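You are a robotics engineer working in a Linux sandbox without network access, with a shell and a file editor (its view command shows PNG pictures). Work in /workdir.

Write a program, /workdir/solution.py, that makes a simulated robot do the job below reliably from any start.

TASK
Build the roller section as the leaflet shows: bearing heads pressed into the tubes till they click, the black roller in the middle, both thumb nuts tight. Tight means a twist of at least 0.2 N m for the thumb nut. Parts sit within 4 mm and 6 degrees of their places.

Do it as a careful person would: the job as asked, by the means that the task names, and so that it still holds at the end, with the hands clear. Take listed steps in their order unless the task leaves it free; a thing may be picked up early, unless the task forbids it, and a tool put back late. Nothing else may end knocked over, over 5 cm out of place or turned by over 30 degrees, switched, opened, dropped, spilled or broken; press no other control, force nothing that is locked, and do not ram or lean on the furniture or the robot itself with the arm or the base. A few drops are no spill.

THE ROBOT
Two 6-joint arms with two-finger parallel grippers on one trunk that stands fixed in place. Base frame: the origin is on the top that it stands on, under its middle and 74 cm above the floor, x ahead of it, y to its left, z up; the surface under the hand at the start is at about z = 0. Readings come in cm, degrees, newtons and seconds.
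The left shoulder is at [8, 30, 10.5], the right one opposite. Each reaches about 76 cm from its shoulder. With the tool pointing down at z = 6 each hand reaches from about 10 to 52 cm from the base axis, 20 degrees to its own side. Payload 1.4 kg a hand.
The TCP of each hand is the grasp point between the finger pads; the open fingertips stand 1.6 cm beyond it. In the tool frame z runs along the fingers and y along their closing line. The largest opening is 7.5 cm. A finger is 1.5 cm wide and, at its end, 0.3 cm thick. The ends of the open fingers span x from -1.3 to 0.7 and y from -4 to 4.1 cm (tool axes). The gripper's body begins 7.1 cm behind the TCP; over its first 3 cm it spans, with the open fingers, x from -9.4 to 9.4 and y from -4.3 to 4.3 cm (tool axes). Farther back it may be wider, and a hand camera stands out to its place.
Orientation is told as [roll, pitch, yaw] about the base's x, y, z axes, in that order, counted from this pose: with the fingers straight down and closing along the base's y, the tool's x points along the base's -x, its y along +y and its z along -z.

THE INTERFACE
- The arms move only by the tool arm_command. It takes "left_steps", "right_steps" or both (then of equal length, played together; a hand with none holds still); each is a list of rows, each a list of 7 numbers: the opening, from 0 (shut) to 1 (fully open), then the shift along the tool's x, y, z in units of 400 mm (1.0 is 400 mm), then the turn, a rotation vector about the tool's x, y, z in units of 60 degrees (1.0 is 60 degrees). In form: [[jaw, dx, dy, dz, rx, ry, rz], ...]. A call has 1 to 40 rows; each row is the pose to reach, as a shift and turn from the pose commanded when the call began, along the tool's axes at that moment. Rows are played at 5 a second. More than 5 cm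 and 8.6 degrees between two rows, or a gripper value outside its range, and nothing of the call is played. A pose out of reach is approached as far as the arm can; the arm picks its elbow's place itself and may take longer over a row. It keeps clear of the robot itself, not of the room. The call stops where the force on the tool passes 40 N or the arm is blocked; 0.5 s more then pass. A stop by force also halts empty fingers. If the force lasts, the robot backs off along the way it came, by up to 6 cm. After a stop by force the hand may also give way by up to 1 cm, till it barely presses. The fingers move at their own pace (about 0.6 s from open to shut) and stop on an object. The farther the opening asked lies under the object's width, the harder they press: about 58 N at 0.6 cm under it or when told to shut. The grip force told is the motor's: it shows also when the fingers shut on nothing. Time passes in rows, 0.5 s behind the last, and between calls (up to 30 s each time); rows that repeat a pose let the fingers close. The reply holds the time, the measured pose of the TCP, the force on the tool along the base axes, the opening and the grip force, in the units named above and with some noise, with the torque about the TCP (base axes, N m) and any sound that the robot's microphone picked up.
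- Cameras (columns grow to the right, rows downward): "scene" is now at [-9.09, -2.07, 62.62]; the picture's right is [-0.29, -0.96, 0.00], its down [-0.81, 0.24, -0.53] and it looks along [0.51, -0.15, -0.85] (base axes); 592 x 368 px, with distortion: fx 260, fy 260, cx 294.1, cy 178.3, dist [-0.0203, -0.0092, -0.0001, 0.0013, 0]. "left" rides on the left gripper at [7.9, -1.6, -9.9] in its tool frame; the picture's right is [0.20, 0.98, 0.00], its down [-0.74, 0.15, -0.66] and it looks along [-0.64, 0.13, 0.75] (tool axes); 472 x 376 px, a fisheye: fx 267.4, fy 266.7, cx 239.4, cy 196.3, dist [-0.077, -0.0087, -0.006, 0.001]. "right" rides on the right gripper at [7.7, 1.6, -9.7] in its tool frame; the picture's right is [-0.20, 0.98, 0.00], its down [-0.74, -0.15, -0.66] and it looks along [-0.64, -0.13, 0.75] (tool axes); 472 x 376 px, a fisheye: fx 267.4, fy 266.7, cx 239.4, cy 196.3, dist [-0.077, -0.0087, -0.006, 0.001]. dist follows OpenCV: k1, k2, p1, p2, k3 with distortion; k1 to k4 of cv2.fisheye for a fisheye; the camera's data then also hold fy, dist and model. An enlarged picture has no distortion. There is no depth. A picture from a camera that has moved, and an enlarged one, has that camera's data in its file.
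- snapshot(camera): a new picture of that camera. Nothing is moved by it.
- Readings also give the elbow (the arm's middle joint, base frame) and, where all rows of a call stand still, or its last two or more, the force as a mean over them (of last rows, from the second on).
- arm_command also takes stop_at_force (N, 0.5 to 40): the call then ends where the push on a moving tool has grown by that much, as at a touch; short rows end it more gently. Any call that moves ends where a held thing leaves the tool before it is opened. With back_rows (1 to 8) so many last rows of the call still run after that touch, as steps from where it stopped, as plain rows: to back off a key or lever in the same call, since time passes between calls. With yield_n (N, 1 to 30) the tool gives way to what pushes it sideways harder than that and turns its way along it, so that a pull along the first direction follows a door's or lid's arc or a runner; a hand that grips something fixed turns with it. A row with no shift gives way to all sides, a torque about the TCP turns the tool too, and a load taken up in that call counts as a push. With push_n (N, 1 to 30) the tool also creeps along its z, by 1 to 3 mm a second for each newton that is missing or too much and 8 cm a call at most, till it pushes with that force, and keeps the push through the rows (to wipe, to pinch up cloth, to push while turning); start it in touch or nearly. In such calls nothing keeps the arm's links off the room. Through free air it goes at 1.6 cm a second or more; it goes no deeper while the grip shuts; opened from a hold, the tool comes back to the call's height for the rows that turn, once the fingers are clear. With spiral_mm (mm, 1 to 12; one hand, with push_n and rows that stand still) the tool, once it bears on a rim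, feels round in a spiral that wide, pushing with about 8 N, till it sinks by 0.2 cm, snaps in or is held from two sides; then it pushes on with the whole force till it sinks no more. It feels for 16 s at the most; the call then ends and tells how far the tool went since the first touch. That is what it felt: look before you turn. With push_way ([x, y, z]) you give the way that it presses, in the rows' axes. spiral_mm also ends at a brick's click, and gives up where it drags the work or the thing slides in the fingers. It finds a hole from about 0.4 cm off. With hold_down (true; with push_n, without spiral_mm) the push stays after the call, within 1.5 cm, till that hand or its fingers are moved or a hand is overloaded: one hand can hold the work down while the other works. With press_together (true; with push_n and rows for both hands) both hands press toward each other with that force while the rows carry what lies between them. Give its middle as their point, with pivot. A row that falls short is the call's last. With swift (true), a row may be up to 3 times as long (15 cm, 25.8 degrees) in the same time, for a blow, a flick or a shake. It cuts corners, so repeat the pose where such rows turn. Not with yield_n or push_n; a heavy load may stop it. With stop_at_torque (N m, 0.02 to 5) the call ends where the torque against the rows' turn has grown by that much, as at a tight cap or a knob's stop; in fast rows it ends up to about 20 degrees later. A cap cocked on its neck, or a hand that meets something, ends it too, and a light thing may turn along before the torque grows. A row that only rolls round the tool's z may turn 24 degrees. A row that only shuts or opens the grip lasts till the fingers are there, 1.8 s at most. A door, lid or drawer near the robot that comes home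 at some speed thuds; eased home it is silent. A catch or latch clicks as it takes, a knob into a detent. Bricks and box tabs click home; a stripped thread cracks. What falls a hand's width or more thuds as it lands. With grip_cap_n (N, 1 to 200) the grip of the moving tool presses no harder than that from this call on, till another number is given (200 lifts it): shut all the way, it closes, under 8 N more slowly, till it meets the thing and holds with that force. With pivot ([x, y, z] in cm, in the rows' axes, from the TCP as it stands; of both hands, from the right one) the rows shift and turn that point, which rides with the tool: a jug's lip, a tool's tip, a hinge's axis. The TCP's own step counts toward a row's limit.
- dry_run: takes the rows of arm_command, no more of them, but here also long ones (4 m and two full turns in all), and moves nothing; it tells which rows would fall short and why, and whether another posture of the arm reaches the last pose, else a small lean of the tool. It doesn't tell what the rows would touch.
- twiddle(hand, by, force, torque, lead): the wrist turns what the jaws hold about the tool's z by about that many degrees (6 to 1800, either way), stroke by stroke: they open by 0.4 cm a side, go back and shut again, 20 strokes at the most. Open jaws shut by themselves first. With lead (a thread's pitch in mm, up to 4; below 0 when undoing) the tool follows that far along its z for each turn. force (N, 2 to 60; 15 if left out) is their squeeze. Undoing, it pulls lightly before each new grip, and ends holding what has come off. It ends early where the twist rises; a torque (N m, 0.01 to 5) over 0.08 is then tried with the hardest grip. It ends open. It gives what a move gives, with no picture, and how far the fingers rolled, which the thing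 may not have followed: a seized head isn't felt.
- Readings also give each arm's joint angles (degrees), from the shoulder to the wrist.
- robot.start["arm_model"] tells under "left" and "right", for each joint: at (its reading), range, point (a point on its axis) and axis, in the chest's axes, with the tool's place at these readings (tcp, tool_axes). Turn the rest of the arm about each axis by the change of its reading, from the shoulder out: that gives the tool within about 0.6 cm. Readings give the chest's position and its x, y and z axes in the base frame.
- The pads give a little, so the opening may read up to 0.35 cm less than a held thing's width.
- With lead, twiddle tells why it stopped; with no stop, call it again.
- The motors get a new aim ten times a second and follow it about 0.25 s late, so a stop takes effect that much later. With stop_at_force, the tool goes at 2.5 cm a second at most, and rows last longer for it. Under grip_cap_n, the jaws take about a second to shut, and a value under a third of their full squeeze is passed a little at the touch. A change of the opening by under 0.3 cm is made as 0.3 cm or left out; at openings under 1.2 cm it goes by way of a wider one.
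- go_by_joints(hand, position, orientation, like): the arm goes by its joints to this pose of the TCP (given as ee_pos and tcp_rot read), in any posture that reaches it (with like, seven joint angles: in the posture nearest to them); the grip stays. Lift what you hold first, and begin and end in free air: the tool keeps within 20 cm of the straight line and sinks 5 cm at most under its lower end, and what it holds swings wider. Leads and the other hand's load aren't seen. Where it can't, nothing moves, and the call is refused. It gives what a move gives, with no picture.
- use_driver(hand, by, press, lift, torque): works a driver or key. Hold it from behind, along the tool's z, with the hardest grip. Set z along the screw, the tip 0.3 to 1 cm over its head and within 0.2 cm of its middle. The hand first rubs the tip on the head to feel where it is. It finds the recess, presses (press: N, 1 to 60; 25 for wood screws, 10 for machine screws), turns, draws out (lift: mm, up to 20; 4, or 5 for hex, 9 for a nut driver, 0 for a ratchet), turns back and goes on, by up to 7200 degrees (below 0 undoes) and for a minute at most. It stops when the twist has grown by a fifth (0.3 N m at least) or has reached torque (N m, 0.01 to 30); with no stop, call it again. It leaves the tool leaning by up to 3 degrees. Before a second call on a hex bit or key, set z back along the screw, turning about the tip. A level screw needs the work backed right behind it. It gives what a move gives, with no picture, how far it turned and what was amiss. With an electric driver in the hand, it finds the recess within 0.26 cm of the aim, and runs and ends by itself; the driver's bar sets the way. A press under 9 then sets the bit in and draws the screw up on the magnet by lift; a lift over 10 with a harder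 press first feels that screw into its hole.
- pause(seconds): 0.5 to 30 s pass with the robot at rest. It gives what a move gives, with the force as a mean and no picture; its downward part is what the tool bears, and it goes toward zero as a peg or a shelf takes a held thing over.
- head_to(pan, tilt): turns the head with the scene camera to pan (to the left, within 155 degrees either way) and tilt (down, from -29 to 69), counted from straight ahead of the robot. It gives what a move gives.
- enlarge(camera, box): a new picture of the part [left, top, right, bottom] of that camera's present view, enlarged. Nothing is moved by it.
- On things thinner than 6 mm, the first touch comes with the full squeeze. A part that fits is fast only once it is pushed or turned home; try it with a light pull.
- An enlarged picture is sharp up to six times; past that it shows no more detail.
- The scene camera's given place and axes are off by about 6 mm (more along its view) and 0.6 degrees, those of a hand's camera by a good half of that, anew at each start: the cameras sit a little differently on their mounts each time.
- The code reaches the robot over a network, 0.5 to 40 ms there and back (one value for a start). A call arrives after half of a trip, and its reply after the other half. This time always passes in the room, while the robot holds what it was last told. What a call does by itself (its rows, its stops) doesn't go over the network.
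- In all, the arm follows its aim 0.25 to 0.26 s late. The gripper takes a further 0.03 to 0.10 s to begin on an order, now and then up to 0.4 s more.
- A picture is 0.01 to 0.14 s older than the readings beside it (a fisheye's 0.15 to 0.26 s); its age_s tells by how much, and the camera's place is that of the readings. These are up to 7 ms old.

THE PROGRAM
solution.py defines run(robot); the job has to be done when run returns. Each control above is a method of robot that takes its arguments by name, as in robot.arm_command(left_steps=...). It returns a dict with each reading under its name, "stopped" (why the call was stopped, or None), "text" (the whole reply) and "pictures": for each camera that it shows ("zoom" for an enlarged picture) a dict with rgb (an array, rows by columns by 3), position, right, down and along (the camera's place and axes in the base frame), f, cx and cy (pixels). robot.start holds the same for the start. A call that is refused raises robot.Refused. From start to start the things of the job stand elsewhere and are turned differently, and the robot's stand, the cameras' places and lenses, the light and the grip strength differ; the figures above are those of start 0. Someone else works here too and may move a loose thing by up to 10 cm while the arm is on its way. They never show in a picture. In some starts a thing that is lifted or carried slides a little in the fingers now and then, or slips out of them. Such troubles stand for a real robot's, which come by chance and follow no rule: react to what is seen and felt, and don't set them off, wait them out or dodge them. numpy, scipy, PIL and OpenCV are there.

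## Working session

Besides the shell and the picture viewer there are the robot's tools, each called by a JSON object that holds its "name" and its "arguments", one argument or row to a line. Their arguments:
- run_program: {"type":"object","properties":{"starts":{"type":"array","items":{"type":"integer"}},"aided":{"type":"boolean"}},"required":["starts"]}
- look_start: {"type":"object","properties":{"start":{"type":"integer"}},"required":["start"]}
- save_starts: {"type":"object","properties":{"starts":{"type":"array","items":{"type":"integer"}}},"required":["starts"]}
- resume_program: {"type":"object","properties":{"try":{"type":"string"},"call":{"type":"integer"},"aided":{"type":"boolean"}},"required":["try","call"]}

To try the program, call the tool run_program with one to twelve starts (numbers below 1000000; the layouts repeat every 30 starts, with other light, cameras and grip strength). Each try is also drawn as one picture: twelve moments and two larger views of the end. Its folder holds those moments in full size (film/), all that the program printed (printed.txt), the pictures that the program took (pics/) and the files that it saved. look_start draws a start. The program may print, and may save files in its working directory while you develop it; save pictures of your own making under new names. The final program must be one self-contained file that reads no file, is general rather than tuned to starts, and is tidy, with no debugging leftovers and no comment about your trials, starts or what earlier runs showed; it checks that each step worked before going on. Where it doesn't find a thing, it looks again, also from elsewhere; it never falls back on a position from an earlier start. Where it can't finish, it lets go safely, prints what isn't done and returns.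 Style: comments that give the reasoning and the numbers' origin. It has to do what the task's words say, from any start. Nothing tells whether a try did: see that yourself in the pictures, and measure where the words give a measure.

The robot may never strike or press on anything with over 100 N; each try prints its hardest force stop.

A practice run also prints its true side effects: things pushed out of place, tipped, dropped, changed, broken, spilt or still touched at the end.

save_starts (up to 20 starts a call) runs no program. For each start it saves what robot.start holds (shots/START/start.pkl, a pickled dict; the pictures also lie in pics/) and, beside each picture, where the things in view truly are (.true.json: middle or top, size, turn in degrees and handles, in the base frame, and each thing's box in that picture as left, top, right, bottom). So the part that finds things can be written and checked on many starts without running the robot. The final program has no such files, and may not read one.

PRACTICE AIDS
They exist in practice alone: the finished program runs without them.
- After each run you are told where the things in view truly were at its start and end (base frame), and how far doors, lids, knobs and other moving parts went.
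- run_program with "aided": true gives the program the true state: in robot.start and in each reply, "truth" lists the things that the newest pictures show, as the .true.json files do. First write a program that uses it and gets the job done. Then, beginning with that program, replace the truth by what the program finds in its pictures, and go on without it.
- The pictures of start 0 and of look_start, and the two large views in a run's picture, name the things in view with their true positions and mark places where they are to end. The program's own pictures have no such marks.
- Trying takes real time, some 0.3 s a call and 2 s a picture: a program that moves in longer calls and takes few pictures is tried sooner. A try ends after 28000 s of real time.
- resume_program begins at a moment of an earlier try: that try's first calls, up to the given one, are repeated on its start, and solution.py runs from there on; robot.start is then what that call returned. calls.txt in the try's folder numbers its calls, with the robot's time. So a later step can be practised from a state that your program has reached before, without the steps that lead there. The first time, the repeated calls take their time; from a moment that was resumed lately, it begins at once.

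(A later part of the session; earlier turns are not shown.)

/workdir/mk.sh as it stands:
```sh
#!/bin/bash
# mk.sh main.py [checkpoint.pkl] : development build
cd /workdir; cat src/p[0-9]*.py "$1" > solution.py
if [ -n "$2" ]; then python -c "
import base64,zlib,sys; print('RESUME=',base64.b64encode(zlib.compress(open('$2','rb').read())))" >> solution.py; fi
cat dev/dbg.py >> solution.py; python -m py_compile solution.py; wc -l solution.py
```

```bash
cd /workdir; export OMP_NUM_THREADS=1; (timeout 560 python tmp/fake.py 3 9 12 > tmp/fa.txt 2>&1 &) ; timeout 560 python tmp/fake.py 1 4 6 > tmp/fb.txt 2>&1; sleep 20; cat tmp/fa.txt tmp/fb.txt | cut -c1-400; ./mk.sh dev/x0.py
```

```text
3 ok sim 780 cpu 48 | ^Rh1 ^Lt1 vLt2 vRh2 | vLt2 ^Rh1 ^Lt2 vLt0 vRh3 vLt2 ^Lt2 vLt1 | | ^Rh1 ^Lt1 vLt2 vRh2 | vLt2 ^Rh1 ^Lt1 vLt0 vRh3 vLt2 ^Lt1 vLt1 | | ^Rh1 ^Lt2 vLt2 vRh2 | vLt2 ^Rh1 ^Lt2 vLt0 vRh3 vLt2 ^Lt1 vLt0 | ^Rg2 vRg1 | ^Rg3 vRg1 | ^Ln3 vLn4 ^Ld30 @R236/5 @R236/5 | ^Ln2 vLn2 ^Ld10 @L236/5 @L236/5 |
9 ok sim 771 cpu 47 | ^Rh1 ^Lt1 vLt2 vRh2 | vLt2 ^Rh1 ^Lt2 vLt0 vRh3 vLt3 ^Lt2 vLt1 | | ^Rh1 ^Lt1 vLt2 vRh2 | vLt2 ^Rh1 ^Lt2 vLt0 vRh3 vLt2 ^Lt2 vLt0 | | ^Rh1 ^Lt2 vLt2 vRh2 | vLt2 ^Rh1 ^Lt2 vLt0 vRh3 vLt3 | ^Rg2 vRg1 | ^Rg3 vRg2 | ^Ln3 vLn3 ^Ld30 @R232/5 @R232/5 | ^Ln2 vLn1 ^Ld10 @L244/0 @L244/0 |
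12 ok sim 769 cpu 49 | ^Rh1 ^Lt1 vLt2 vRh1 | vLt2 ^Rh1 ^Lt2 vLt0 vRh3 vLt3 ^Lt2 vLt1 | | ^Rh1 ^Lt1 vLt2 vRh1 | vLt2 ^Rh1 ^Lt2 vLt0 vRh3 vLt2 ^Lt1 vLt1 | | ^Rh1 ^Lt2 vLt2 vRh1 | vLt2 ^Rh1 ^Lt2 vLt0 vRh3 vLt3 | ^Rg3 vRg1 | ^Rg3 vRg2 | ^Ln3 vLn3 ^Ld30 @R144/20 @R144/20 | ^Ln2 vLn2 ^Ld10 @L236/5 @L236/5 |
1 ok sim 811 cpu 50 | ^Rh1 ^Lt6 vLt4 vRh2 | vLt11 ^Rh1 ^Lt3 vLt1 vRh3 vLt3 ^Rt1 vRt1 | | ^Rh1 ^Lt5 vLt4 vRh2 | vLt11 ^Rh1 ^Lt3 vLt1 vRh3 vLt2 ^Rt1 vRt0 | | ^Rh1 ^Lt4 vLt2 vRh2 | vLt9 ^Lt2 vLt4 ^Rh2 ^Lt2 vLt1 vRh3 vLt4 | ^Rg2 vRg1 | ^Rg3 vRg2 | ^Rn3 vRn2 ^Rd20 @R244/0 @R244/0 | ^Ln2 vLn2 ^Ld20 @R244/0 @R244/0 |
4 ok sim 787 cpu 49 | ^Rh1 ^Lt2 vLt2 vRh2 | vLt3 ^Rh1 ^Lt3 vLt0 vRh3 vLt4 ^Lt2 vLt2 | | ^Rh1 ^Lt2 vLt2 vRh2 | vLt3 ^Rh1 ^Lt2 vLt0 vRh3 vLt3 ^Lt2 vLt1 | | ^Rh1 ^Lt2 vLt2 vRh2 | vLt3 ^Rh1 ^Lt2 vLt0 vRh3 vLt2 ^Lt2 vLt0 | ^Rg2 vRg1 | ^Rg3 vRg1 | ^Ln3 vLn5 ^Ld40 @R184/5 @R184/5 | ^Ln2 vLn2 ^Ld20 @L164/5 @L164/5 |
6 ok sim 796 cpu 48 | ^Rh1 ^Lt2 vLt2 vRh2 | vLt3 ^Rh1 ^Lt2 vLt1 vRh3 vLt3 ^Lt2 vLt1 | | ^Rh1 ^Lt3 vLt2 vRh2 | vLt3 ^Rh1 ^Lt2 vLt1 vRh3 vLt2 ^Lt1 vLt0 | | ^Rh1 ^Lt2 vLt2 vRh2 | vLt3 ^Rh1 ^Lt2 vLt1 vRh3 vLt2 ^Lt1 vLt0 | ^Rg2 vRg1 | ^Rg2 vRg1 | ^Ln3 vLn3 ^Ld30 @R244/0 @R244/0 | ^Ln2 vLn1 ^Ld10 @L244/0 @L244/0 |
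2280 solution.py
```

{"name": "run_program", "arguments": {
  "starts": [1,3,4,6,7,9,10,11,12,15,16,19],
  "aided": true
}}

```text
start 1: the program did not end by itself; ended at 12 s after 14 calls; force stops 0; side effects: none; picture: runs/028_start1/film.png
truly, at the start (base frame, cm): roller frame middle [31.8, -12.8, 4.4], turned -102.0 degrees; steel roller tube middle [42.2, 8.7, 3.7], turned 2.0 degrees; rubber roller tube middle [26.2, 8.2, 3.7], turned 2.0 degrees; steel roller tube middle [34.2, 8.5, 3.7], turned 2.0 degrees; side guide middle [33.0, -45.7, 2.4], turned -90.0 degrees; side guide middle [27.0, -53.8, 2.4], turned 113.0 degrees; bearing head middle [41.0, -30.7, 3.1], turned 90.0 degrees; bearing head middle [41.0, -38.5, 3.1], turned 90.0 degrees; bearing head middle [34.2, -28.9, 3.1], turned 103.0 degrees; bearing head middle [33.0, -38.5, 3.1], turned 90.0 degrees; bearing head middle [20.5, -30.0, 3.1], turned -155.0 degrees; bearing head middle [21.9, -38.2, 3.1], turned 63.0 degrees; thumb nut middle [37.4, 27.5, 2.1], turned 97.0 degrees; thumb nut middle [28.4, 18.0, 2.1], turned -161.0 degrees; bearing board middle [32.5, -40.5, 0.6], turned -90.0 degrees; orange wiper middle [30.2, 40.7, 1.9], its own corners [[20.3, 38.6, 2.6], [21.5, 46.3, 0.1], [40.1, 50.6, 0.1], [27.3, 36.2, 1.0]], 28% lying open
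truly, at the end (base frame, cm): roller frame middle [31.8, -12.8, 4.4], turned -102.0 degrees; steel roller tube middle [42.2, 8.7, 3.7], turned 2.0 degrees; rubber roller tube middle [26.2, 8.2, 3.7], turned 2.0 degrees; steel roller tube middle [34.2, 8.5, 3.7], turned 2.0 degrees; side guide middle [33.0, -45.7, 2.4], turned -90.0 degrees; side guide middle [27.0, -53.8, 2.4], turned 113.0 degrees; bearing head middle [41.0, -30.7, 3.1], turned 90.0 degrees; bearing head middle [41.0, -38.5, 3.1], turned 90.0 degrees; bearing head middle [34.2, -28.9, 3.1], turned 103.0 degrees; bearing head middle [33.0, -38.5, 3.1], turned 90.0 degrees; bearing head middle [20.5, -30.0, 3.1], turned -155.0 degrees; bearing head middle [21.9, -38.2, 3.1], turned 63.0 degrees; thumb nut middle [37.4, 27.5, 2.1], turned 97.0 degrees; thumb nut middle [28.4, 18.0, 2.1], turned -161.0 degrees; bearing board middle [32.5, -40.5, 0.6], turned -90.0 degrees

start 3: the program ran to its end; ended at 1601 s after 901 calls; force stops 0; side effects: none; picture: runs/028_start3/film.png
truly, at the start (base frame, cm): roller frame middle [34.3, -4.5, 4.4], turned -86.0 degrees; steel roller tube middle [42.0, 19.8, 3.7], turned 0.0 degrees; rubber roller tube middle [26.0, 19.7, 3.7], turned 0.0 degrees; steel roller tube middle [34.0, 19.8, 3.7], turned 0.0 degrees; side guide middle [31.9, -36.3, 2.4], turned -93.0 degrees; side guide middle [37.6, -42.6, 2.4], turned 100.0 degrees; bearing head middle [40.7, -21.7, 3.1], turned 87.0 degrees; bearing head middle [40.3, -29.5, 3.1], turned 87.0 degrees; bearing head middle [29.3, -21.5, 3.1], turned -168.0 degrees; bearing head middle [32.3, -29.1, 3.1], turned 87.0 degrees; bearing head middle [20.0, -21.4, 3.1], turned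 93.0 degrees; bearing head middle [24.3, -28.7, 3.1], turned 87.0 degrees; thumb nut middle [33.8, 34.0, 2.1], turned 29.0 degrees; thumb nut middle [28.0, 31.1, 2.1], turned 175.0 degrees; tube board middle [33.6, 25.3, 1.8], turned -90.0 degrees; bearing board middle [31.7, -31.1, 0.6], turned -93.0 degrees
truly, at the end (base frame, cm): roller frame middle [34.3, -4.5, 4.4], turned -86.0 degrees; steel roller tube middle [34.3, 21.1, 3.7], turned -179.0 degrees; rubber roller tube middle [34.3, -4.6, 4.1], turned 4.0 degrees; steel roller tube middle [41.8, -4.0, 4.1], turned 4.0 degrees; side guide middle [31.9, -36.3, 2.4], turned -93.0 degrees; side guide middle [37.6, -42.6, 2.4], turned 100.0 degrees; bearing head middle [42.3, -11.0, 4.1], turned -176.0 degrees; bearing head middle [41.3, 3.1, 4.1], turned 4.0 degrees; bearing head middle [24.4, -23.5, 2.8], turned 87.0 degrees; bearing head middle [34.9, -11.6, 4.1], turned -176.0 degrees; bearing head middle [34.2, 28.1, 3.7], turned 179.0 degrees; bearing head middle [33.8, 2.5, 4.1], turned 4.0 degrees; thumb nut middle [33.6, 34.0, 2.1], turned 29.0 degrees; thumb nut middle [27.8, 31.1, 2.1], turned 175.0 degrees; orange wiper middle [30.3, 50.7, 1.8], its own corners [[20.3, 48.6, 2.6], [21.5, 56.3, 0.1], [40.1, 60.6, 0.1], [27.7, 46.6, 1.1]], 29% lying open
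the black roller: the right arm stopped: stopped in row 8 (right hand): the held thing left the tool; the commanded pose is now the measured one
the black roller: the left arm stopped: stopped in row 12 (left hand): the held thing left the tool; the commanded pose is now the measured one
the black roller: the black tube does not go into its place
the second steel roller: the left arm stopped: stopped in row 5 (left hand): the held thing left the tool; the commanded pose is now the measured one
the second steel roller: the right arm stopped: fell short
the second steel roller: the right arm stopped: fell short
the second steel roller: the right arm stopped: fell short
the second steel roller: the right arm stopped: fell short
the second steel roller: the right arm stopped: fell short
the second steel roller: the right arm stopped: fell short
the second steel roller: the right arm stopped: fell short
the second steel roller: the right arm stopped: fell short
the second steel roller: the right arm stopped: fell short
Not done: the second steel roller, the first guide, the second guide, the first thumb nut, the second thumb nut

start 4: the program ran to its end; ended at 1150 s after 681 calls; force stops 0; side effects: none; picture: runs/028_start4/film.png
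truly, at the start (base frame, cm): roller frame middle [37.9, -7.1, 4.4], turned -82.0 degrees; steel roller tube middle [45.6, 16.4, 3.7], turned 1.0 degrees; rubber roller tube middle [29.6, 16.1, 3.7], turned 1.0 degrees; steel roller tube middle [37.6, 16.3, 3.7], turned 1.0 degrees; side guide middle [36.3, -41.2, 2.4], turned -97.0 degrees; side guide middle [29.0, -45.5, 2.4], turned 94.0 degrees; bearing head middle [49.3, -28.4, 3.1], turned -85.0 degrees; bearing head middle [45.0, -35.0, 3.1], turned 83.0 degrees; bearing head middle [38.0, -26.3, 3.1], turned 83.0 degrees; bearing head middle [35.0, -34.8, 3.1], turned 134.0 degrees; bearing head middle [30.0, -25.4, 3.1], turned 83.0 degrees; bearing head middle [25.3, -32.0, 3.1], turned -22.0 degrees; thumb nut middle [25.8, 32.4, 2.1], turned -153.0 degrees; thumb nut middle [30.1, 26.6, 2.1], turned 91.0 degrees; tube board middle [37.2, 21.7, 1.8], turned -89.0 degrees; bearing board middle [36.4, -36.0, 0.6], turned -97.0 degrees
truly, at the end (base frame, cm): roller frame middle [37.9, -7.1, 4.4], turned -82.0 degrees; steel roller tube middle [30.2, 14.6, 3.7], turned 2.0 degrees; rubber roller tube middle [37.9, -7.2, 4.1], turned -172.0 degrees; steel roller tube middle [45.4, -6.2, 4.1], turned 8.0 degrees; side guide middle [36.3, -41.2, 2.4], turned -97.0 degrees; side guide middle [29.0, -45.5, 2.4], turned 94.0 degrees; bearing head middle [46.3, -13.2, 4.1], turned 8.0 degrees; bearing head middle [29.9, 21.7, 3.7], turned 2.0 degrees; bearing head middle [38.9, -14.1, 4.1], turned -172.0 degrees; bearing head middle [37.0, -0.2, 4.1], turned 8.0 degrees; bearing head middle [44.4, 0.8, 4.1], turned 8.0 degrees; bearing head middle [25.3, -32.0, 3.1], turned -22.0 degrees; thumb nut middle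 [26.2, 32.3, 2.1], turned -152.0 degrees; thumb nut middle [30.5, 26.6, 2.1], turned 92.0 degrees; orange wiper middle [35.2, 45.7, 1.9], its own corners [[25.3, 43.6, 2.6], [26.5, 51.3, 0.1], [45.1, 55.6, 0.1], [32.6, 41.5, 1.0]], 28% lying open
the black roller: the left arm stopped: stopped in row 21 (left hand): the held thing left the tool; the commanded pose is now the measured one
the second steel roller: the right arm stopped: fell short
the second steel roller: the right arm stopped: fell short
the second steel roller: the right arm stopped: fell short
the second steel roller: the right arm stopped: fell short
the second steel roller: the right arm stopped: fell short
the second steel roller: the right arm stopped: fell short
the second steel roller: the right arm stopped: fell short
the second steel roller: the right arm stopped: fell short
the second steel roller: the right arm stopped: fell short
the second steel roller: the right arm stopped: fell short
Not done: the second steel roller, the first guide, the second guide, the first thumb nut, the second thumb nut

start 6: the program ran to its end; ended at 1590 s after 839 calls; force stops 0; side effects: bed tube0 is still touched; bed head21 is still touched; bed board a is still touched; picture: runs/028_start6/film.png
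truly, at the start (base frame, cm): roller frame middle [28.5, -6.9, 4.4], turned -81.0 degrees; steel roller tube middle [40.8, 14.0, 3.7], turned 0.0 degrees; rubber roller tube middle [24.8, 14.0, 3.7], turned 0.0 degrees; steel roller tube middle [32.8, 14.0, 3.7], turned 0.0 degrees; side guide middle [33.0, -40.7, 2.4], turned -90.0 degrees; side guide middle [35.4, -52.1, 1.2], turned -90.0 degrees; bearing head middle [44.0, -26.9, 3.1], turned 3.0 degrees; bearing head middle [40.1, -35.2, 3.1], turned -111.0 degrees; bearing head middle [33.0, -25.7, 3.1], turned 90.0 degrees; bearing head middle [33.0, -33.5, 3.1], turned 90.0 degrees; bearing head middle [19.8, -23.2, 3.1], turned 176.0 degrees; bearing head middle [25.0, -33.5, 3.1], turned 90.0 degrees; thumb nut middle [27.9, 32.7, 2.1], turned -146.0 degrees; thumb nut middle [28.4, 26.5, 2.1], turned 66.0 degrees; bearing board middle [32.5, -35.5, 0.6], turned -90.0 degrees; tube board middle [32.5, 19.5, 1.8], turned -90.0 degrees
truly, at the end (base frame, cm): roller frame middle [28.5, -6.9, 4.4], turned -81.0 degrees; steel roller tube middle [14.1, 5.7, 6.9], turned -132.0 degrees; rubber roller tube middle [28.5, -6.8, 4.1], turned 9.0 degrees; steel roller tube middle [36.0, -5.7, 4.1], turned 9.0 degrees; side guide middle [33.0, -40.7, 2.4], turned -90.0 degrees; side guide middle [35.4, -52.1, 1.2], turned -90.0 degrees; bearing head middle [37.1, -12.6, 4.1], turned 9.0 degrees; bearing head middle [29.7, -13.7, 4.1], turned 9.0 degrees; bearing head middle [27.4, 0.1, 4.1], turned 9.0 degrees; bearing head middle [34.9, 1.3, 4.1], turned 9.0 degrees; bearing head middle [19.8, -23.2, 3.1], turned 176.0 degrees; bearing head middle [14.1, 5.7, 16.0], turned -161.0 degrees; thumb nut middle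 [27.9, 32.3, 2.1], turned -146.0 degrees; thumb nut middle [28.4, 26.1, 2.1], turned 67.0 degrees; tube board middle [32.6, 19.2, 1.8], turned -90.0 degrees; orange wiper middle [30.2, 45.7, 1.9], its own corners [[20.3, 43.6, 2.6], [21.5, 51.3, 0.1], [40.1, 55.6, 0.1], [27.3, 41.2, 1.0]], 28% lying open
the first steel roller: no free way for the left arm
the first steel roller: no free way for the left arm
the first steel roller: no free way for the left arm
the first steel roller: no free way for the left arm
the first steel roller: the steel tube is not where it should be
the first steel roller: the right arm stopped: stopped in row 15 (right hand): the held thing left the tool; the commanded pose is now the measured one
the black roller: no free way for the left arm
the black roller: no free way for the left arm
the black roller: no free way for the left arm
the black roller: no free way for the left arm
the black roller: the right arm stopped: stopped in row 9 (right hand): the held thing left the tool; the commanded pose is now the measured one
the second steel roller: no free way for the left arm
the second steel roller: the right arm stopped: stopped in row 7 (right hand): the held thing left the tool; the commanded pose is now the measured one
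the second steel roller: no free way for the left arm
the second steel roller: no free way for the left arm
the second steel roller: no free way for the left arm
the second steel roller: the right arm stopped: fell short
the second steel roller: the right arm stopped: fell short
the second steel roller: the right arm stopped: fell short
the second steel roller: the right arm stopped: fell short
the second steel roller: the right arm stopped: fell short
clearing up: the right arm stopped: fell short
clearing up: the right arm stopped: fell short
clearing up: the right arm stopped: fell short
clearing up: the right arm stopped: fell short
Not done: the second steel roller, the first guide, the second guide, the first thumb nut, the second thumb nut

start 7: the program ran to its end; ended at 2000 s after 1164 calls; force stops 0; side effects: none; picture: runs/028_start7/film.png
truly, at the start (base frame, cm): roller frame middle [35.5, -7.8, 4.4], turned 110.0 degrees; steel roller tube middle [45.8, 14.0, 3.7], turned 0.0 degrees; rubber roller tube middle [29.8, 14.0, 3.7], turned 0.0 degrees; steel roller tube middle [37.8, 14.0, 3.7], turned 0.0 degrees; side guide middle [37.8, -41.6, 2.4], turned -87.0 degrees; side guide middle [38.1, -47.1, 2.4], turned -87.0 degrees; bearing head middle [45.1, -26.3, 3.1], turned 93.0 degrees; bearing head middle [47.8, -34.4, 3.1], turned -166.0 degrees; bearing head middle [37.2, -26.6, 3.1], turned 93.0 degrees; bearing head middle [37.1, -36.3, 3.1], turned -81.0 degrees; bearing head middle [29.2, -27.0, 3.1], turned 93.0 degrees; bearing head middle [29.5, -34.8, 3.1], turned 93.0 degrees; thumb nut middle [41.0, 32.0, 2.1], turned 33.0 degrees; thumb nut middle [31.2, 25.4, 2.1], turned 41.0 degrees; bearing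 board middle [37.1, -36.5, 0.6], turned -87.0 degrees; tube board middle [37.5, 19.5, 1.8], turned -90.0 degrees
truly, at the end (base frame, cm): roller frame middle [35.5, -7.8, 4.4], turned 110.0 degrees; steel roller tube middle [28.5, -10.4, 4.1], turned 20.0 degrees; rubber roller tube middle [35.5, -7.8, 4.1], turned -160.0 degrees; steel roller tube middle [42.5, -5.2, 4.1], turned -160.0 degrees; side guide middle [38.3, -15.6, 6.2], turned -70.0 degrees; side guide middle [32.6, -0.1, 6.2], turned -69.0 degrees; bearing head middle [33.1, -1.2, 4.1], turned 21.0 degrees; bearing head middle [26.1, -3.8, 4.1], turned 20.0 degrees; bearing head middle [30.9, -17.0, 4.1], turned -160.0 degrees; bearing head middle [40.1, 1.4, 4.1], turned -160.0 degrees; bearing head middle [38.0, -14.4, 4.1], turned -159.0 degrees; thumb nut middle [41.9, -14.2, 8.3], turned -47.0 degrees; thumb nut middle [29.2, -1.4, 8.3], turned -55.0 degrees; orange wiper middle [35.2, 45.7, 1.9], its own corners [[25.3, 43.6, 2.6], [26.5, 51.3, 0.1], [45.1, 55.6, 0.1], [32.3, 41.2, 1.0]], 28% lying open
the black roller: no hand can get at the bearing head
The roller section is built.

start 9: the program ran to its end; ended at 1770 s after 978 calls; force stops 0; side effects: none; picture: runs/028_start9/film.png
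truly, at the start (base frame, cm): roller frame middle [33.5, -0.8, 4.4], turned -90.0 degrees; steel roller tube middle [42.3, 24.5, 3.7], turned 1.0 degrees; rubber roller tube middle [26.3, 24.2, 3.7], turned 1.0 degrees; steel roller tube middle [34.3, 24.3, 3.7], turned 1.0 degrees; side guide middle [42.5, -31.3, 2.4], turned -90.0 degrees; side guide middle [33.0, -36.2, 2.4], turned -90.0 degrees; bearing head middle [41.0, -15.7, 3.1], turned 90.0 degrees; bearing head middle [41.0, -23.5, 3.1], turned 90.0 degrees; bearing head middle [33.0, -15.7, 3.1], turned 90.0 degrees; bearing head middle [26.9, -24.7, 3.1], turned 1.0 degrees; bearing head middle [21.5, -14.6, 3.1], turned -98.0 degrees; bearing head middle [19.7, -22.5, 3.1], turned 12.0 degrees; thumb nut middle [23.5, 41.3, 2.1], turned 36.0 degrees; thumb nut middle [34.2, 35.6, 2.1], turned 75.0 degrees; tube board middle [33.9, 29.8, 1.8], turned -89.0 degrees; bearing board middle [32.5, -25.5, 0.6], turned -90.0 degrees
truly, at the end (base frame, cm): roller frame middle [33.5, -0.8, 4.4], turned -90.0 degrees; steel roller tube middle [26.0, -0.7, 4.1], turned 0.0 degrees; rubber roller tube middle [33.5, -0.7, 4.1], turned -180.0 degrees; steel roller tube middle [41.0, -0.8, 4.1], turned -179.0 degrees; side guide middle [33.4, -9.0, 6.2], turned -90.0 degrees; side guide middle [33.6, 7.5, 6.2], turned -90.0 degrees; bearing head middle [26.0, 6.3, 4.1], turned 0.0 degrees; bearing head middle [33.5, 6.3, 4.1], turned 0.0 degrees; bearing head middle [41.0, -7.9, 4.1], turned 180.0 degrees; bearing head middle [33.5, -7.8, 4.1], turned 0.0 degrees; bearing head middle [41.0, 6.2, 4.1], turned 180.0 degrees; bearing head middle [26.0, -7.8, 4.1], turned -180.0 degrees; thumb nut middle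 [29.8, 7.4, 8.3], turned -63.0 degrees; thumb nut middle [37.2, -9.0, 8.3], turned -25.0 degrees; orange wiper middle [30.2, 55.7, 1.9], its own corners [[20.3, 53.6, 2.6], [21.5, 61.3, 0.1], [40.1, 65.6, 0.1], [27.3, 51.2, 1.0]], 28% lying open
the first steel roller: no hand can get at the bearing head
The roller section is built.

start 10: the program ran to its end; ended at 2776 s after 1586 calls; force stops 0; side effects: none; picture: runs/028_start10/film.png
truly, at the start (base frame, cm): roller frame middle [35.0, -3.8, 4.4], turned -82.0 degrees; steel roller tube middle [42.2, 20.4, 3.7], turned -1.0 degrees; rubber roller tube middle [26.2, 20.6, 3.7], turned -1.0 degrees; steel roller tube middle [34.2, 20.5, 3.7], turned -1.0 degrees; side guide middle [33.0, -35.7, 2.4], turned -90.0 degrees; side guide middle [27.3, -46.9, 1.2], turned -91.0 degrees; bearing head middle [41.0, -20.7, 3.1], turned 90.0 degrees; bearing head middle [42.2, -29.4, 3.1], turned 171.0 degrees; bearing head middle [33.0, -20.7, 3.1], turned 90.0 degrees; bearing head middle [33.0, -28.5, 3.1], turned 90.0 degrees; bearing head middle [25.0, -20.7, 3.1], turned 90.0 degrees; bearing head middle [21.5, -29.7, 3.1], turned -116.0 degrees; thumb nut middle [21.3, 37.5, 2.1], turned 117.0 degrees; thumb nut middle [32.6, 30.6, 2.1], turned 31.0 degrees; tube board middle [33.9, 26.0, 1.8], turned -91.0 degrees; bearing board middle [32.5, -30.5, 0.6], turned -90.0 degrees
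truly, at the end (base frame, cm): roller frame middle [35.0, -3.8, 4.4], turned -83.0 degrees; steel roller tube middle [27.5, -4.9, 4.1], turned 7.0 degrees; rubber roller tube middle [34.9, -3.9, 4.1], turned 7.0 degrees; steel roller tube middle [42.5, -2.9, 4.1], turned 7.0 degrees; side guide middle [36.1, -12.0, 6.2], turned -83.0 degrees; side guide middle [33.9, 4.3, 6.2], turned -82.0 degrees; bearing head middle [41.5, 4.0, 4.1], turned 7.0 degrees; bearing head middle [43.4, -9.9, 4.1], turned -172.0 degrees; bearing head middle [35.8, -10.8, 4.1], turned -173.0 degrees; bearing head middle [34.0, 3.1, 4.1], turned -173.0 degrees; bearing head middle [26.7, 2.1, 4.1], turned 7.0 degrees; bearing head middle [28.4, -11.8, 4.1], turned 7.0 degrees; thumb nut middle [39.8, -11.5, 8.3], turned 37.0 degrees; thumb nut middle [39.4, -8.3, 5.0], turned 15.0 degrees; orange wiper middle [30.2, 50.7, 1.8], its own corners [[20.3, 48.6, 2.6], [21.5, 56.3, 0.1], [40.1, 60.6, 0.1], [27.6, 46.5, 1.0]], 29% lying open
the first steel roller: the left arm stopped: stopped in row 17 (right hand): the held thing left the tool; the commanded pose is now the measured one
the black roller: the left arm stopped: stopped in row 25 (left hand): the held thing left the tool; the commanded pose is now the measured one
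the first thumb nut: the thumb nut has not stayed in its place
the second thumb nut: no hand can get at the thumb nut
the second thumb nut: the thumb nut is not where it was seen
the second thumb nut: the thumb nut is not where it was seen
the second thumb nut: the thumb nut is not where it was seen
the second thumb nut: the thumb nut is not where it was seen
the second thumb nut: no hand can get at the thumb nut
the second thumb nut: the thumb nut is not where it was seen
the second thumb nut: the thumb nut is not where it was seen
the second thumb nut: no hand can get at the thumb nut
the second thumb nut: no hand can get at the thumb nut
Not done: the second thumb nut

start 11: the program ran to its end; ended at 2755 s after 1601 calls; force stops 0; side effects: none; picture: runs/028_start11/film.png
truly, at the start (base frame, cm): roller frame middle [34.4, -5.6, 4.4], turned -88.0 degrees; steel roller tube middle [46.2, 16.0, 3.7], turned 3.0 degrees; rubber roller tube middle [30.2, 15.2, 3.7], turned 3.0 degrees; steel roller tube middle [38.2, 15.6, 3.7], turned 3.0 degrees; side guide middle [35.6, -40.3, 2.4], turned -100.0 degrees; side guide middle [42.4, -48.7, 2.4], turned -121.0 degrees; bearing head middle [47.8, -24.4, 3.1], turned -144.0 degrees; bearing head middle [44.7, -34.6, 3.1], turned 80.0 degrees; bearing head middle [38.2, -25.5, 3.1], turned 80.0 degrees; bearing head middle [36.9, -33.2, 3.1], turned 80.0 degrees; bearing head middle [30.4, -24.1, 3.1], turned 80.0 degrees; bearing head middle [29.0, -31.8, 3.1], turned 80.0 degrees; thumb nut middle [36.3, 32.6, 2.1], turned -11.0 degrees; thumb nut middle [30.4, 25.7, 2.1], turned 93.0 degrees; bearing board middle [36.0, -35.0, 0.6], turned -100.0 degrees; tube board middle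 [37.6, 21.1, 1.8], turned -87.0 degrees
truly, at the end (base frame, cm): roller frame middle [34.4, -5.6, 4.4], turned -88.0 degrees; steel roller tube middle [26.9, -5.8, 4.1], turned 2.0 degrees; rubber roller tube middle [34.4, -5.6, 4.1], turned 2.0 degrees; steel roller tube middle [41.9, -5.3, 4.1], turned 3.0 degrees; side guide middle [34.1, 2.6, 6.3], turned -87.0 degrees; side guide middle [34.7, -13.9, 6.2], turned -88.0 degrees; bearing head middle [26.6, 1.2, 4.1], turned 2.0 degrees; bearing head middle [34.7, -12.6, 4.1], turned -178.0 degrees; bearing head middle [27.2, -12.9, 4.1], turned -178.0 degrees; bearing head middle [42.3, -12.4, 4.1], turned -177.0 degrees; bearing head middle [41.6, 1.7, 4.1], turned -177.0 degrees; bearing head middle [34.2, 1.4, 4.1], turned 2.0 degrees; thumb nut middle [38.4, -10.2, 2.2], turned 1.0 degrees; thumb nut middle [38.5, -13.7, 8.3], turned -5.0 degrees; orange wiper middle [35.2, 45.7, 1.9], its own corners [[25.3, 43.6, 2.6], [26.5, 51.3, 0.1], [45.1, 55.6, 0.1], [32.3, 41.2, 1.0]], 28% lying open
the black roller: the right arm stopped: stopped in row 6 (right hand): the held thing left the tool; the commanded pose is now the measured one
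the first thumb nut: the thumb nut has not stayed in its place
the first thumb nut: the thumb nut is not where it was seen
the second thumb nut: the thumb nut is not where it was seen
the second thumb nut: no hand can get at the thumb nut
the second thumb nut: no hand can get at the thumb nut
the second thumb nut: no hand can get at the thumb nut
the second thumb nut: the thumb nut is not where it was seen
the second thumb nut: the thumb nut is not where it was seen
the second thumb nut: the thumb nut is not where it was seen
the second thumb nut: the thumb nut is not where it was seen
the second thumb nut: no hand can get at the thumb nut
the second thumb nut: no hand can get at the thumb nut
Not done: the second thumb nut

start 12: the program ran to its end; ended at 1916 s after 1120 calls; force stops 0; side effects: none; picture: runs/028_start12/film.png
truly, at the start (base frame, cm): roller frame middle [39.7, 1.3, 4.4], turned -88.0 degrees; steel roller tube middle [45.8, 24.8, 3.7], turned 1.0 degrees; rubber roller tube middle [29.8, 24.6, 3.7], turned 1.0 degrees; steel roller tube middle [37.8, 24.7, 3.7], turned 1.0 degrees; side guide middle [37.2, -29.9, 2.4], turned -89.0 degrees; side guide middle [32.2, -37.1, 2.4], turned 100.0 degrees; bearing head middle [45.0, -14.8, 3.1], turned 91.0 degrees; bearing head middle [45.8, -23.1, 3.1], turned -21.0 degrees; bearing head middle [37.0, -14.9, 3.1], turned 91.0 degrees; bearing head middle [37.4, -24.0, 3.1], turned 77.0 degrees; bearing head middle [29.0, -15.1, 3.1], turned 91.0 degrees; bearing head middle [29.1, -22.9, 3.1], turned 91.0 degrees; thumb nut middle [35.7, 39.9, 2.1], turned 29.0 degrees; thumb nut middle [48.3, 34.1, 2.1], turned 90.0 degrees; tube board middle [37.4, 30.2, 1.8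], turned -89.0 degrees; bearing board middle [36.6, -24.7, 0.6], turned -89.0 degrees
truly, at the end (base frame, cm): roller frame middle [39.7, 1.3, 4.4], turned -88.0 degrees; steel roller tube middle [32.2, 1.1, 4.1], turned 2.0 degrees; rubber roller tube middle [39.7, 1.3, 4.1], turned -179.0 degrees; steel roller tube middle [47.2, 1.6, 4.1], turned 2.0 degrees; side guide middle [40.0, -6.9, 6.2], turned -88.0 degrees; side guide middle [39.4, 9.6, 6.2], turned 92.0 degrees; bearing head middle [32.5, -5.9, 4.1], turned -178.0 degrees; bearing head middle [32.0, 8.2, 4.1], turned -178.0 degrees; bearing head middle [39.9, -5.7, 4.1], turned 2.0 degrees; bearing head middle [39.5, 8.3, 4.1], turned 1.0 degrees; bearing head middle [47.4, -5.4, 4.1], turned -178.0 degrees; bearing head middle [46.9, 8.6, 4.1], turned 2.0 degrees; thumb nut middle [43.7, -6.7, 8.3], turned -75.0 degrees; thumb nut middle [35.7, 9.4, 8.3], turned -23.0 degrees; orange wiper middle [35.2, 55.7, 1.9], its own corners [[25.3, 53.6, 2.6], [26.5, 61.3, 0.1], [45.1, 65.6, 0.1], [32.6, 51.5, 1.1]], 28% lying open
The roller section is built.

start 15: the program ran to its end; ended at 1968 s after 1161 calls; force stops 0; side effects: none; picture: runs/028_start15/film.png
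truly, at the start (base frame, cm): roller frame middle [28.0, -13.2, 4.4], turned 103.0 degrees; steel roller tube middle [46.6, 8.9, 3.7], turned 2.0 degrees; rubber roller tube middle [30.6, 8.5, 3.7], turned 1.0 degrees; steel roller tube middle [38.6, 8.7, 3.7], turned 2.0 degrees; side guide middle [37.7, -45.9, 2.4], turned -91.0 degrees; side guide middle [37.6, -51.4, 2.4], turned -91.0 degrees; bearing head middle [49.3, -30.0, 3.1], turned 18.0 degrees; bearing head middle [46.5, -41.2, 3.1], turned 3.0 degrees; bearing head middle [40.4, -31.6, 3.1], turned 87.0 degrees; bearing head middle [37.8, -38.7, 3.1], turned 89.0 degrees; bearing head middle [30.0, -30.7, 3.1], turned 89.0 degrees; bearing head middle [30.0, -40.3, 3.1], turned -17.0 degrees; thumb nut middle [26.5, 26.9, 2.1], turned 148.0 degrees; thumb nut middle [30.9, 19.0, 2.1], turned 92.0 degrees; orange wiper middle [35.2, 40.7, 1.9], its own corners [[25.3, 38.6, 2.6], [26.5, 46.3, 0.1], [45.1, 50.6, 0.1], [32.3, 36.2, 1.0]], 28% lying open; tube board middle [38.1, 14.2, 1.8], turned -88.0 degrees
truly, at the end (base frame, cm): roller frame middle [28.0, -13.2, 4.4], turned 103.0 degrees; steel roller tube middle [20.7, -15.0, 4.1], turned -167.0 degrees; rubber roller tube middle [28.0, -13.3, 4.1], turned -167.0 degrees; steel roller tube middle [35.3, -11.6, 4.1], turned 12.0 degrees; side guide middle [29.8, -21.3, 6.2], turned -77.0 degrees; side guide middle [26.2, -5.2, 6.2], turned -76.0 degrees; bearing head middle [33.8, -4.6, 4.1], turned -166.0 degrees; bearing head middle [26.5, -6.4, 4.1], turned 13.0 degrees; bearing head middle [19.1, -8.1, 4.1], turned 13.0 degrees; bearing head middle [36.9, -18.4, 4.1], turned -167.0 degrees; bearing head middle [29.6, -20.1, 4.1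], turned -167.0 degrees; bearing head middle [22.4, -21.8, 4.1], turned 13.0 degrees; thumb nut middle [22.5, -6.1, 8.4], turned 32.0 degrees; thumb nut middle [33.5, -20.4, 8.3], turned 4.0 degrees
the first guide: the right arm stopped: stopped in row 9 (right hand): the held thing left the tool; the commanded pose is now the measured one
the first guide: no hand can get at the side guide
The roller section is built.

start 16: the program ran to its end; ended at 3229 s after 2042 calls; force stops 0; side effects: none; picture: runs/028_start16/film.png
truly, at the start (base frame, cm): roller frame middle [34.0, 2.7, 4.4], turned -99.0 degrees; steel roller tube middle [45.8, 24.0, 3.7], turned 0.0 degrees; rubber roller tube middle [29.8, 24.0, 3.7], turned 0.0 degrees; steel roller tube middle [37.8, 24.0, 3.7], turned 0.0 degrees; side guide middle [38.0, -30.7, 2.4], turned -90.0 degrees; side guide middle [44.4, -37.2, 2.4], turned 75.0 degrees; bearing head middle [46.0, -15.7, 3.1], turned 90.0 degrees; bearing head middle [46.0, -23.5, 3.1], turned 90.0 degrees; bearing head middle [38.0, -15.7, 3.1], turned 90.0 degrees; bearing head middle [38.7, -25.1, 3.1], turned -6.0 degrees; bearing head middle [30.0, -15.7, 3.1], turned 90.0 degrees; bearing head middle [24.8, -22.6, 3.1], turned 19.0 degrees; thumb nut middle [33.6, 44.7, 0.9], turned -77.0 degrees; thumb nut middle [38.5, 36.5, 2.1], turned 87.0 degrees; tube board middle [37.5, 29.5, 1.8], turned -90.0 degrees; bearing board middle [37.5, -25.5, 0.6], turned -90.0 degrees
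truly, at the end (base frame, cm): roller frame middle [34.0, 2.7, 4.4], turned -99.0 degrees; steel roller tube middle [26.6, 3.9, 4.1], turned 172.0 degrees; rubber roller tube middle [34.0, 2.8, 4.1], turned -9.0 degrees; steel roller tube middle [41.4, 1.5, 4.1], turned 172.0 degrees; side guide middle [38.0, -30.7, 2.4], turned -90.0 degrees; side guide middle [18.1, -3.5, 1.8], turned 44.0 degrees; bearing head middle [42.5, 8.5, 4.1], turned -9.0 degrees; bearing head middle [27.7, 10.9, 4.1], turned -9.0 degrees; bearing head middle [35.1, 9.7, 4.1], turned -9.0 degrees; bearing head middle [25.6, -3.0, 4.1], turned -8.0 degrees; bearing head middle [40.4, -5.5, 4.1], turned 171.0 degrees; bearing head middle [32.9, -4.2, 4.1], turned 171.0 degrees; thumb nut middle [33.6, 44.7, 0.9], turned -77.0 degrees; thumb nut middle [38.4, 36.5, 2.1], turned 87.0 degrees; orange wiper middle [35.2, 55.7, 1.9], its own corners [[25.3, 53.6, 2.6], [26.5, 61.3, 0.1], [45.1, 65.6, 0.1], [32.3, 51.2, 1.0]], 28% lying open
the black roller: the right arm stopped: stopped in row 10 (right hand): the held thing left the tool; the commanded pose is now the measured one
the second steel roller: no hand can get at the bearing head
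the second steel roller: the left arm stopped: stopped in row 9 (left hand): the held thing left the tool; the commanded pose is now the measured one
the first guide: the side guide does not go into its place
the first guide: the side guide does not go into its place
the first guide: the side guide does not go into its place
the first guide: the side guide does not go into its place
the first guide: the side guide does not go into its place
the first guide: the side guide does not go into its place
the first guide: the side guide does not go into its place
the first guide: the frame is not where it should be
the first guide: the side guide does not go into its place
the first guide: the side guide does not go into its place
Not done: the first guide, the second guide, the first thumb nut, the second thumb nut

start 19: the program ran to its end; ended at 2004 s after 1143 calls; force stops 0; side effects: none; picture: runs/028_start19/film.png
truly, at the start (base frame, cm): roller frame middle [36.9, -13.4, 4.4], turned -98.0 degrees; steel roller tube middle [45.8, 9.7, 3.7], turned -1.0 degrees; rubber roller tube middle [29.8, 10.1, 3.7], turned -1.0 degrees; steel roller tube middle [37.8, 9.9, 3.7], turned -1.0 degrees; side guide middle [38.0, -45.7, 2.4], turned -90.0 degrees; side guide middle [38.0, -51.2, 2.4], turned -90.0 degrees; bearing head middle [46.2, -29.5, 3.1], turned 162.0 degrees; bearing head middle [46.0, -38.5, 3.1], turned 90.0 degrees; bearing head middle [38.0, -30.7, 3.1], turned 90.0 degrees; bearing head middle [38.0, -38.5, 3.1], turned 90.0 degrees; bearing head middle [30.0, -30.7, 3.1], turned 90.0 degrees; bearing head middle [30.0, -38.5, 3.1], turned 90.0 degrees; thumb nut middle [23.4, 26.7, 1.1], turned -86.0 degrees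; thumb nut middle [30.7, 20.6, 2.1], turned 89.0 degrees; orange wiper middle [35.2, 40.7, 1.9], its own corners [[25.3, 38.6, 2.6], [26.5, 46.3, 0.1], [45.1, 50.6, 0.1], [32.3, 36.2, 1.0]], 28% lying open; bearing board middle [37.5, -40.5, 0.6], turned -90.0 degrees
truly, at the end (base frame, cm): roller frame middle [36.9, -13.4, 4.4], turned -98.0 degrees; steel roller tube middle [29.4, -12.4, 4.1], turned -8.0 degrees; rubber roller tube middle [36.9, -13.4, 4.1], turned -8.0 degrees; steel roller tube middle [44.3, -14.5, 4.1], turned 172.0 degrees; side guide middle [35.7, -21.6, 6.2], turned -98.0 degrees; side guide middle [38.0, -5.2, 6.2], turned -98.0 degrees; bearing head middle [45.3, -7.6, 4.1], turned -8.0 degrees; bearing head middle [28.5, -19.3, 4.1], turned 172.0 degrees; bearing head middle [43.3, -21.5, 4.1], turned 172.0 degrees; bearing head middle [35.9, -20.4, 4.1], turned 172.0 degrees; bearing head middle [37.9, -6.5, 4.1], turned -8.0 degrees; bearing head middle [30.4, -5.4, 4.1], turned -8.0 degrees; thumb nut middle [34.3, -4.8, 8.3], turned 141.0 degrees; thumb nut middle [39.4, -22.0, 8.3], turned -5.0 degrees
the first steel roller: the steel tube is not where it should be
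the second thumb nut: the left arm stopped: fell short
The roller section is built.
```

```bash
cd /workdir; ls runs/028_start1; cat runs/028_start1/out.txt | tail; cat runs/028_start1/printed.txt | tail; for s in 3 4 6; do echo == $s; grep -h "SETBACK\|real " runs/028_start$s/out.txt | cut -c1-150; done
```

```text
calls.txt
film
film.png
out.txt
pics
printed.txt
solution.py
survey0.png
[14|12] frame 1.12 [ 32.28 -12.1   -0.8 ] [ 0.98 -0.21 -0.  ]
== 3
[316|588] SETBACK the right arm stopped: stopped in row 8 (right hand): the held thing left the tool; the commanded pose is now the measured one
[392|734] SETBACK the left arm stopped: stopped in row 12 (left hand): the held thing left the tool; the commanded pose is now the measured one
[503|912] SETBACK the black tube does not go into its place
[640|1144] SETBACK the left arm stopped: stopped in row 5 (left hand): the held thing left the tool; the commanded pose is now the measured one
[725|1309] SETBACK the right arm stopped: fell short
[747|1347] SETBACK the right arm stopped: fell short
[767|1380] SETBACK the right arm stopped: fell short
[787|1414] SETBACK the right arm stopped: fell short
[807|1448] SETBACK the right arm stopped: fell short
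[827|1490] SETBACK the right arm stopped: fell short
[847|1523] SETBACK the right arm stopped: fell short
[867|1556] SETBACK the right arm stopped: fell short
[887|1590] SETBACK the right arm stopped: fell short
[901|1601] real 3339.31 cpu 382.30
== 4
[264|483] SETBACK the left arm stopped: stopped in row 21 (left hand): the held thing left the tool; the commanded pose is now the measured one
[541|961] SETBACK the right arm stopped: fell short
[557|986] SETBACK the right arm stopped: fell short
[571|1005] SETBACK the right arm stopped: fell short
[585|1024] SETBACK the right arm stopped: fell short
[599|1044] SETBACK the right arm stopped: fell short
[613|1064] SETBACK the right arm stopped: fell short
[627|1084] SETBACK the right arm stopped: fell short
[641|1104] SETBACK the right arm stopped: fell short
[655|1124] SETBACK the right arm stopped: fell short
[669|1144] SETBACK the right arm stopped: fell short
[681|1150] real 2195.83 cpu 263.17
== 6
[98|182] SETBACK no free way for the left arm
[131|249] SETBACK no free way for the left arm
[164|318] SETBACK no free way for the left arm
[197|387] SETBACK no free way for the left arm
[294|591] SETBACK the steel tube is not where it should be
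[301|603] SETBACK the right arm stopped: stopped in row 15 (right hand): the held thing left the tool; the commanded pose is now the measured one
[467|894] SETBACK no free way for the left arm
[483|922] SETBACK no free way for the left arm
[499|955] SETBACK no free way for the left arm
[515|992] SETBACK no free way for the left arm
[602|1164] SETBACK the right arm stopped: stopped in row 9 (right hand): the held thing left the tool; the commanded pose is now the measured one
[724|1387] SETBACK no free way for the left arm
[727|1405] SETBACK the right arm stopped: stopped in row 7 (right hand): the held thing left the tool; the commanded pose is now the measured one
[751|1443] SETBACK no free way for the left arm
[767|1470] SETBACK no free way for the left arm
[783|1501] SETBACK no free way for the left arm
[823|1576] SETBACK the right arm stopped: fell short
[825|1578] SETBACK the right arm stopped: fell short
[827|1579] SETBACK the right arm stopped: fell short
[829|1581] SETBACK the right arm stopped: fell short
[831|1583] SETBACK the right arm stopped: fell short
[839|1590] real 3471.10 cpu 474.62
```

```bash
cd /workdir; grep -n -B12 -A12 -m2 "fell short" runs/028_start4/out.txt | cut -c1-330; cat tmp/i8.py
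```

```text
383-[521|914]   > arm_command heard: snap
384-[521|914]   push 24 [22.05 -9.17 12.49] [1.0, -2.1, 25.3] snap
385-[528|930]   sight steel tube 0.78 0.61 79 [-0.    0.01  0.01] 0.29 err[0.3  0.33 1.02] t1
386-[528|930] CHECKPOINT pressed
387-[528|930] plans [4.1  4.5  4.5  4.69 4.24 4.95]
388-[528|930] hover left steel tube 4.73 [30.44 15.17  3.71] [-0.05  1.   -0.  ] [-0.   -0.19 -0.98]
389-[532|944]   sight steel tube 0.83 0.68 79 [ 0.01  0.03 -0.  ] 0.05 err[0.13 1.81 0.07] t90
390-[533|946]    settle 0.34 [ 0.28 -0.19  0.01]
391-[534|947]    settle 0.24 [ 0.17 -0.14  0.14]
392-[535|948]    settle 0.12 [ 0.01 -0.11 -0.09]
393-[539|956] pick right bearing head [ 25.95 -31.54   3.11] 0.82 3.60 [-0.5   0.    2.62] [ 0.5   0.   -0.87]
394-[540|960]   > arm_command right hand out of reach, approached as far as the arm can: row 14 (row 14: the arm would meet the robot's body; short by 0.8 cm and 2.0 degrees)
395:[541|961] SETBACK the right arm stopped: fell short
396-[555|973]   sight frame 0.67 0.82 685 [-0.09 -0.01  0.21] 0.19 err[0.33 0.64 0.3 ] t0
397-[555|973]   sight frame 0.87 1.00 84 [-0.17 -0.17  0.66] 1.93 err[ 4.66 37.51 -0.95] t0
398-[555|973]   sight steel tube 0.88 0.94 163 [-0.11  0.01  0.04] 0.22 err[0.02 1.83 0.13] t90
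399-[555|973]   sight side guide 0.99 1.00 182 [-0.04  0.03  0.05] 0.07 err[0.78 0.61 0.07] t0
400-[555|973]   sight side guide 0.97 1.00 182 [-0.05  0.06  0.08] 0.10 err[0.84 0.56 0.13] t0
401-[555|973]   sight bearing head 0.80 0.94 149 [ 0.06 -0.05 -0.1 ] 0.16 err[ 0.72  0.41 -0.1 ] t0
402-[555|973]   sight thumb nut 0.93 1.00 75 [ 0.29 -0.13  0.22] 0.15 err[-0.07  0.6   0.23] t0
403-[555|973]   sight thumb nut 0.92 1.00 75 [ 0.24 -0.2   0.18] 0.37 err[-0.13  0.62  0.2 ] t0
404-[555|973]   sight frame 0.81 0.91 97 [ 0.06 -0.04 -0.07] 0.14 err[ -0.73 -28.3   -3.87] t0
405-[555|973]   sight frame 0.81 1.00 108 [ 0.01  0.04 -0.05] 0.26 err[-0.16 29.76 -3.85] t0
406-[555|973] plans [4.1  4.5  4.5  4.69 4.24 4.95]
407-[555|973] pick right bearing head [ 25.95 -31.54   3.11] 0.82 3.60 [-0.5   0.    2.62] [ 0.5   0.   -0.87]
408-[556|985]   > arm_command right hand out of reach, approached as far as the arm can: row 14 (row 14: the arm would meet the robot's body; short by 1.0 cm and 3.0 degrees)
409:[557|986] SETBACK the right arm stopped: fell short
410-[569|993]   sight frame 0.68 0.82 685 [-0.1  -0.01  0.22] 0.17 err[0.32 0.64 0.31] t0
411-[569|993]   sight frame 0.86 1.00 84 [-0.13 -0.15  0.61] 1.98 err[ 4.7  37.54 -0.99] t0
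412-[569|993]   sight steel tube 0.88 0.94 163 [-0.11  0.01  0.04] 0.14 err[0.01 1.83 0.13] t90
413-[569|993]   sight side guide 0.99 1.00 182 [-0.04  0.03  0.05] 0.06 err[0.78 0.61 0.07] t0
414-[569|993]   sight side guide 0.97 1.00 182 [-0.05  0.06  0.08] 0.12 err[0.84 0.56 0.13] t0
415-[569|993]   sight bearing head 0.80 0.94 149 [ 0.06 -0.05 -0.1 ] 0.19 err[ 0.71  0.41 -0.09] t0
416-[569|993]   sight thumb nut 0.93 1.00 75 [ 0.28 -0.13  0.23] 0.24 err[-0.07  0.59  0.24] t0
417-[569|993]   sight thumb nut 0.94 1.00 75 [ 0.25 -0.2   0.17] 0.60 err[-0.12  0.63  0.19] t0
418-[569|993]   sight frame 0.81 0.91 97 [ 0.06 -0.04 -0.05] 0.16 err[ -0.74 -28.29  -3.85] t0
419-[569|993]   sight frame 0.80 1.00 108 [ 0.03  0.05 -0.07] 0.27 err[-0.15 29.77 -3.87] t0
420-[569|993] plans [4.1  4.5  4.5  4.69 4.24 4.95]
421-[569|993] pick right bearing head [ 25.95 -31.54   3.11] 0.82 3.60 [-0.5   0.    2.62] [ 0.5   0.   -0.87]
exec(open('/workdir/tmp/w.py').read())
def replay(R):
    """aims and motors after every call (valid till the first stop)"""
    c=R.cell(); aim={a.hand:a.aim for a in c.arms}; out=[]; F={f['n']:f for f in R.extra['follow']}
    for i,(n,k,r) in enumerate(R.log):
        if 'left_ee_pos' not in r: continue
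        for a in c.arms:
            rows=k.get(a.hand+'_steps')
            if rows:
                w=np.array(rows[-1]); aim[a.hand]=a.read.backward(a.read.forward(aim[a.hand])@pose(w[1:4]*40,w[4:]*60*DEG)); m=a.read.backward(Chain.tool_reading(r,a.hand))
                if i in F and F[i]['hand']==a.hand: aim[a.hand]=m+F[i]['lag']
                out.append(dict(n=i,hand=a.hand,aim=aim[a.hand],m=m,rows=len(rows),f=F.get(i),b=a.burden(m),force=r[a.hand+'_contact_force']))
    return out
if __name__=='__main__' and len(sys.argv)>3:
    R=Run(sys.argv[1]); O_=replay(R); p=None
    for o in O_:
        if int(sys.argv[2])<=o['n']<=int(sys.argv[3]):
            if p: print(o['n'],o['rows'],'dAim',(o['aim']-p['aim'])/DEG,'dM',(o['m']-p['m'])/DEG,'lag',(o['aim']-o['m'])/DEG,o['force'])
            else: print('q',o['m']/DEG,'burden',o['b'])
            p=o
```

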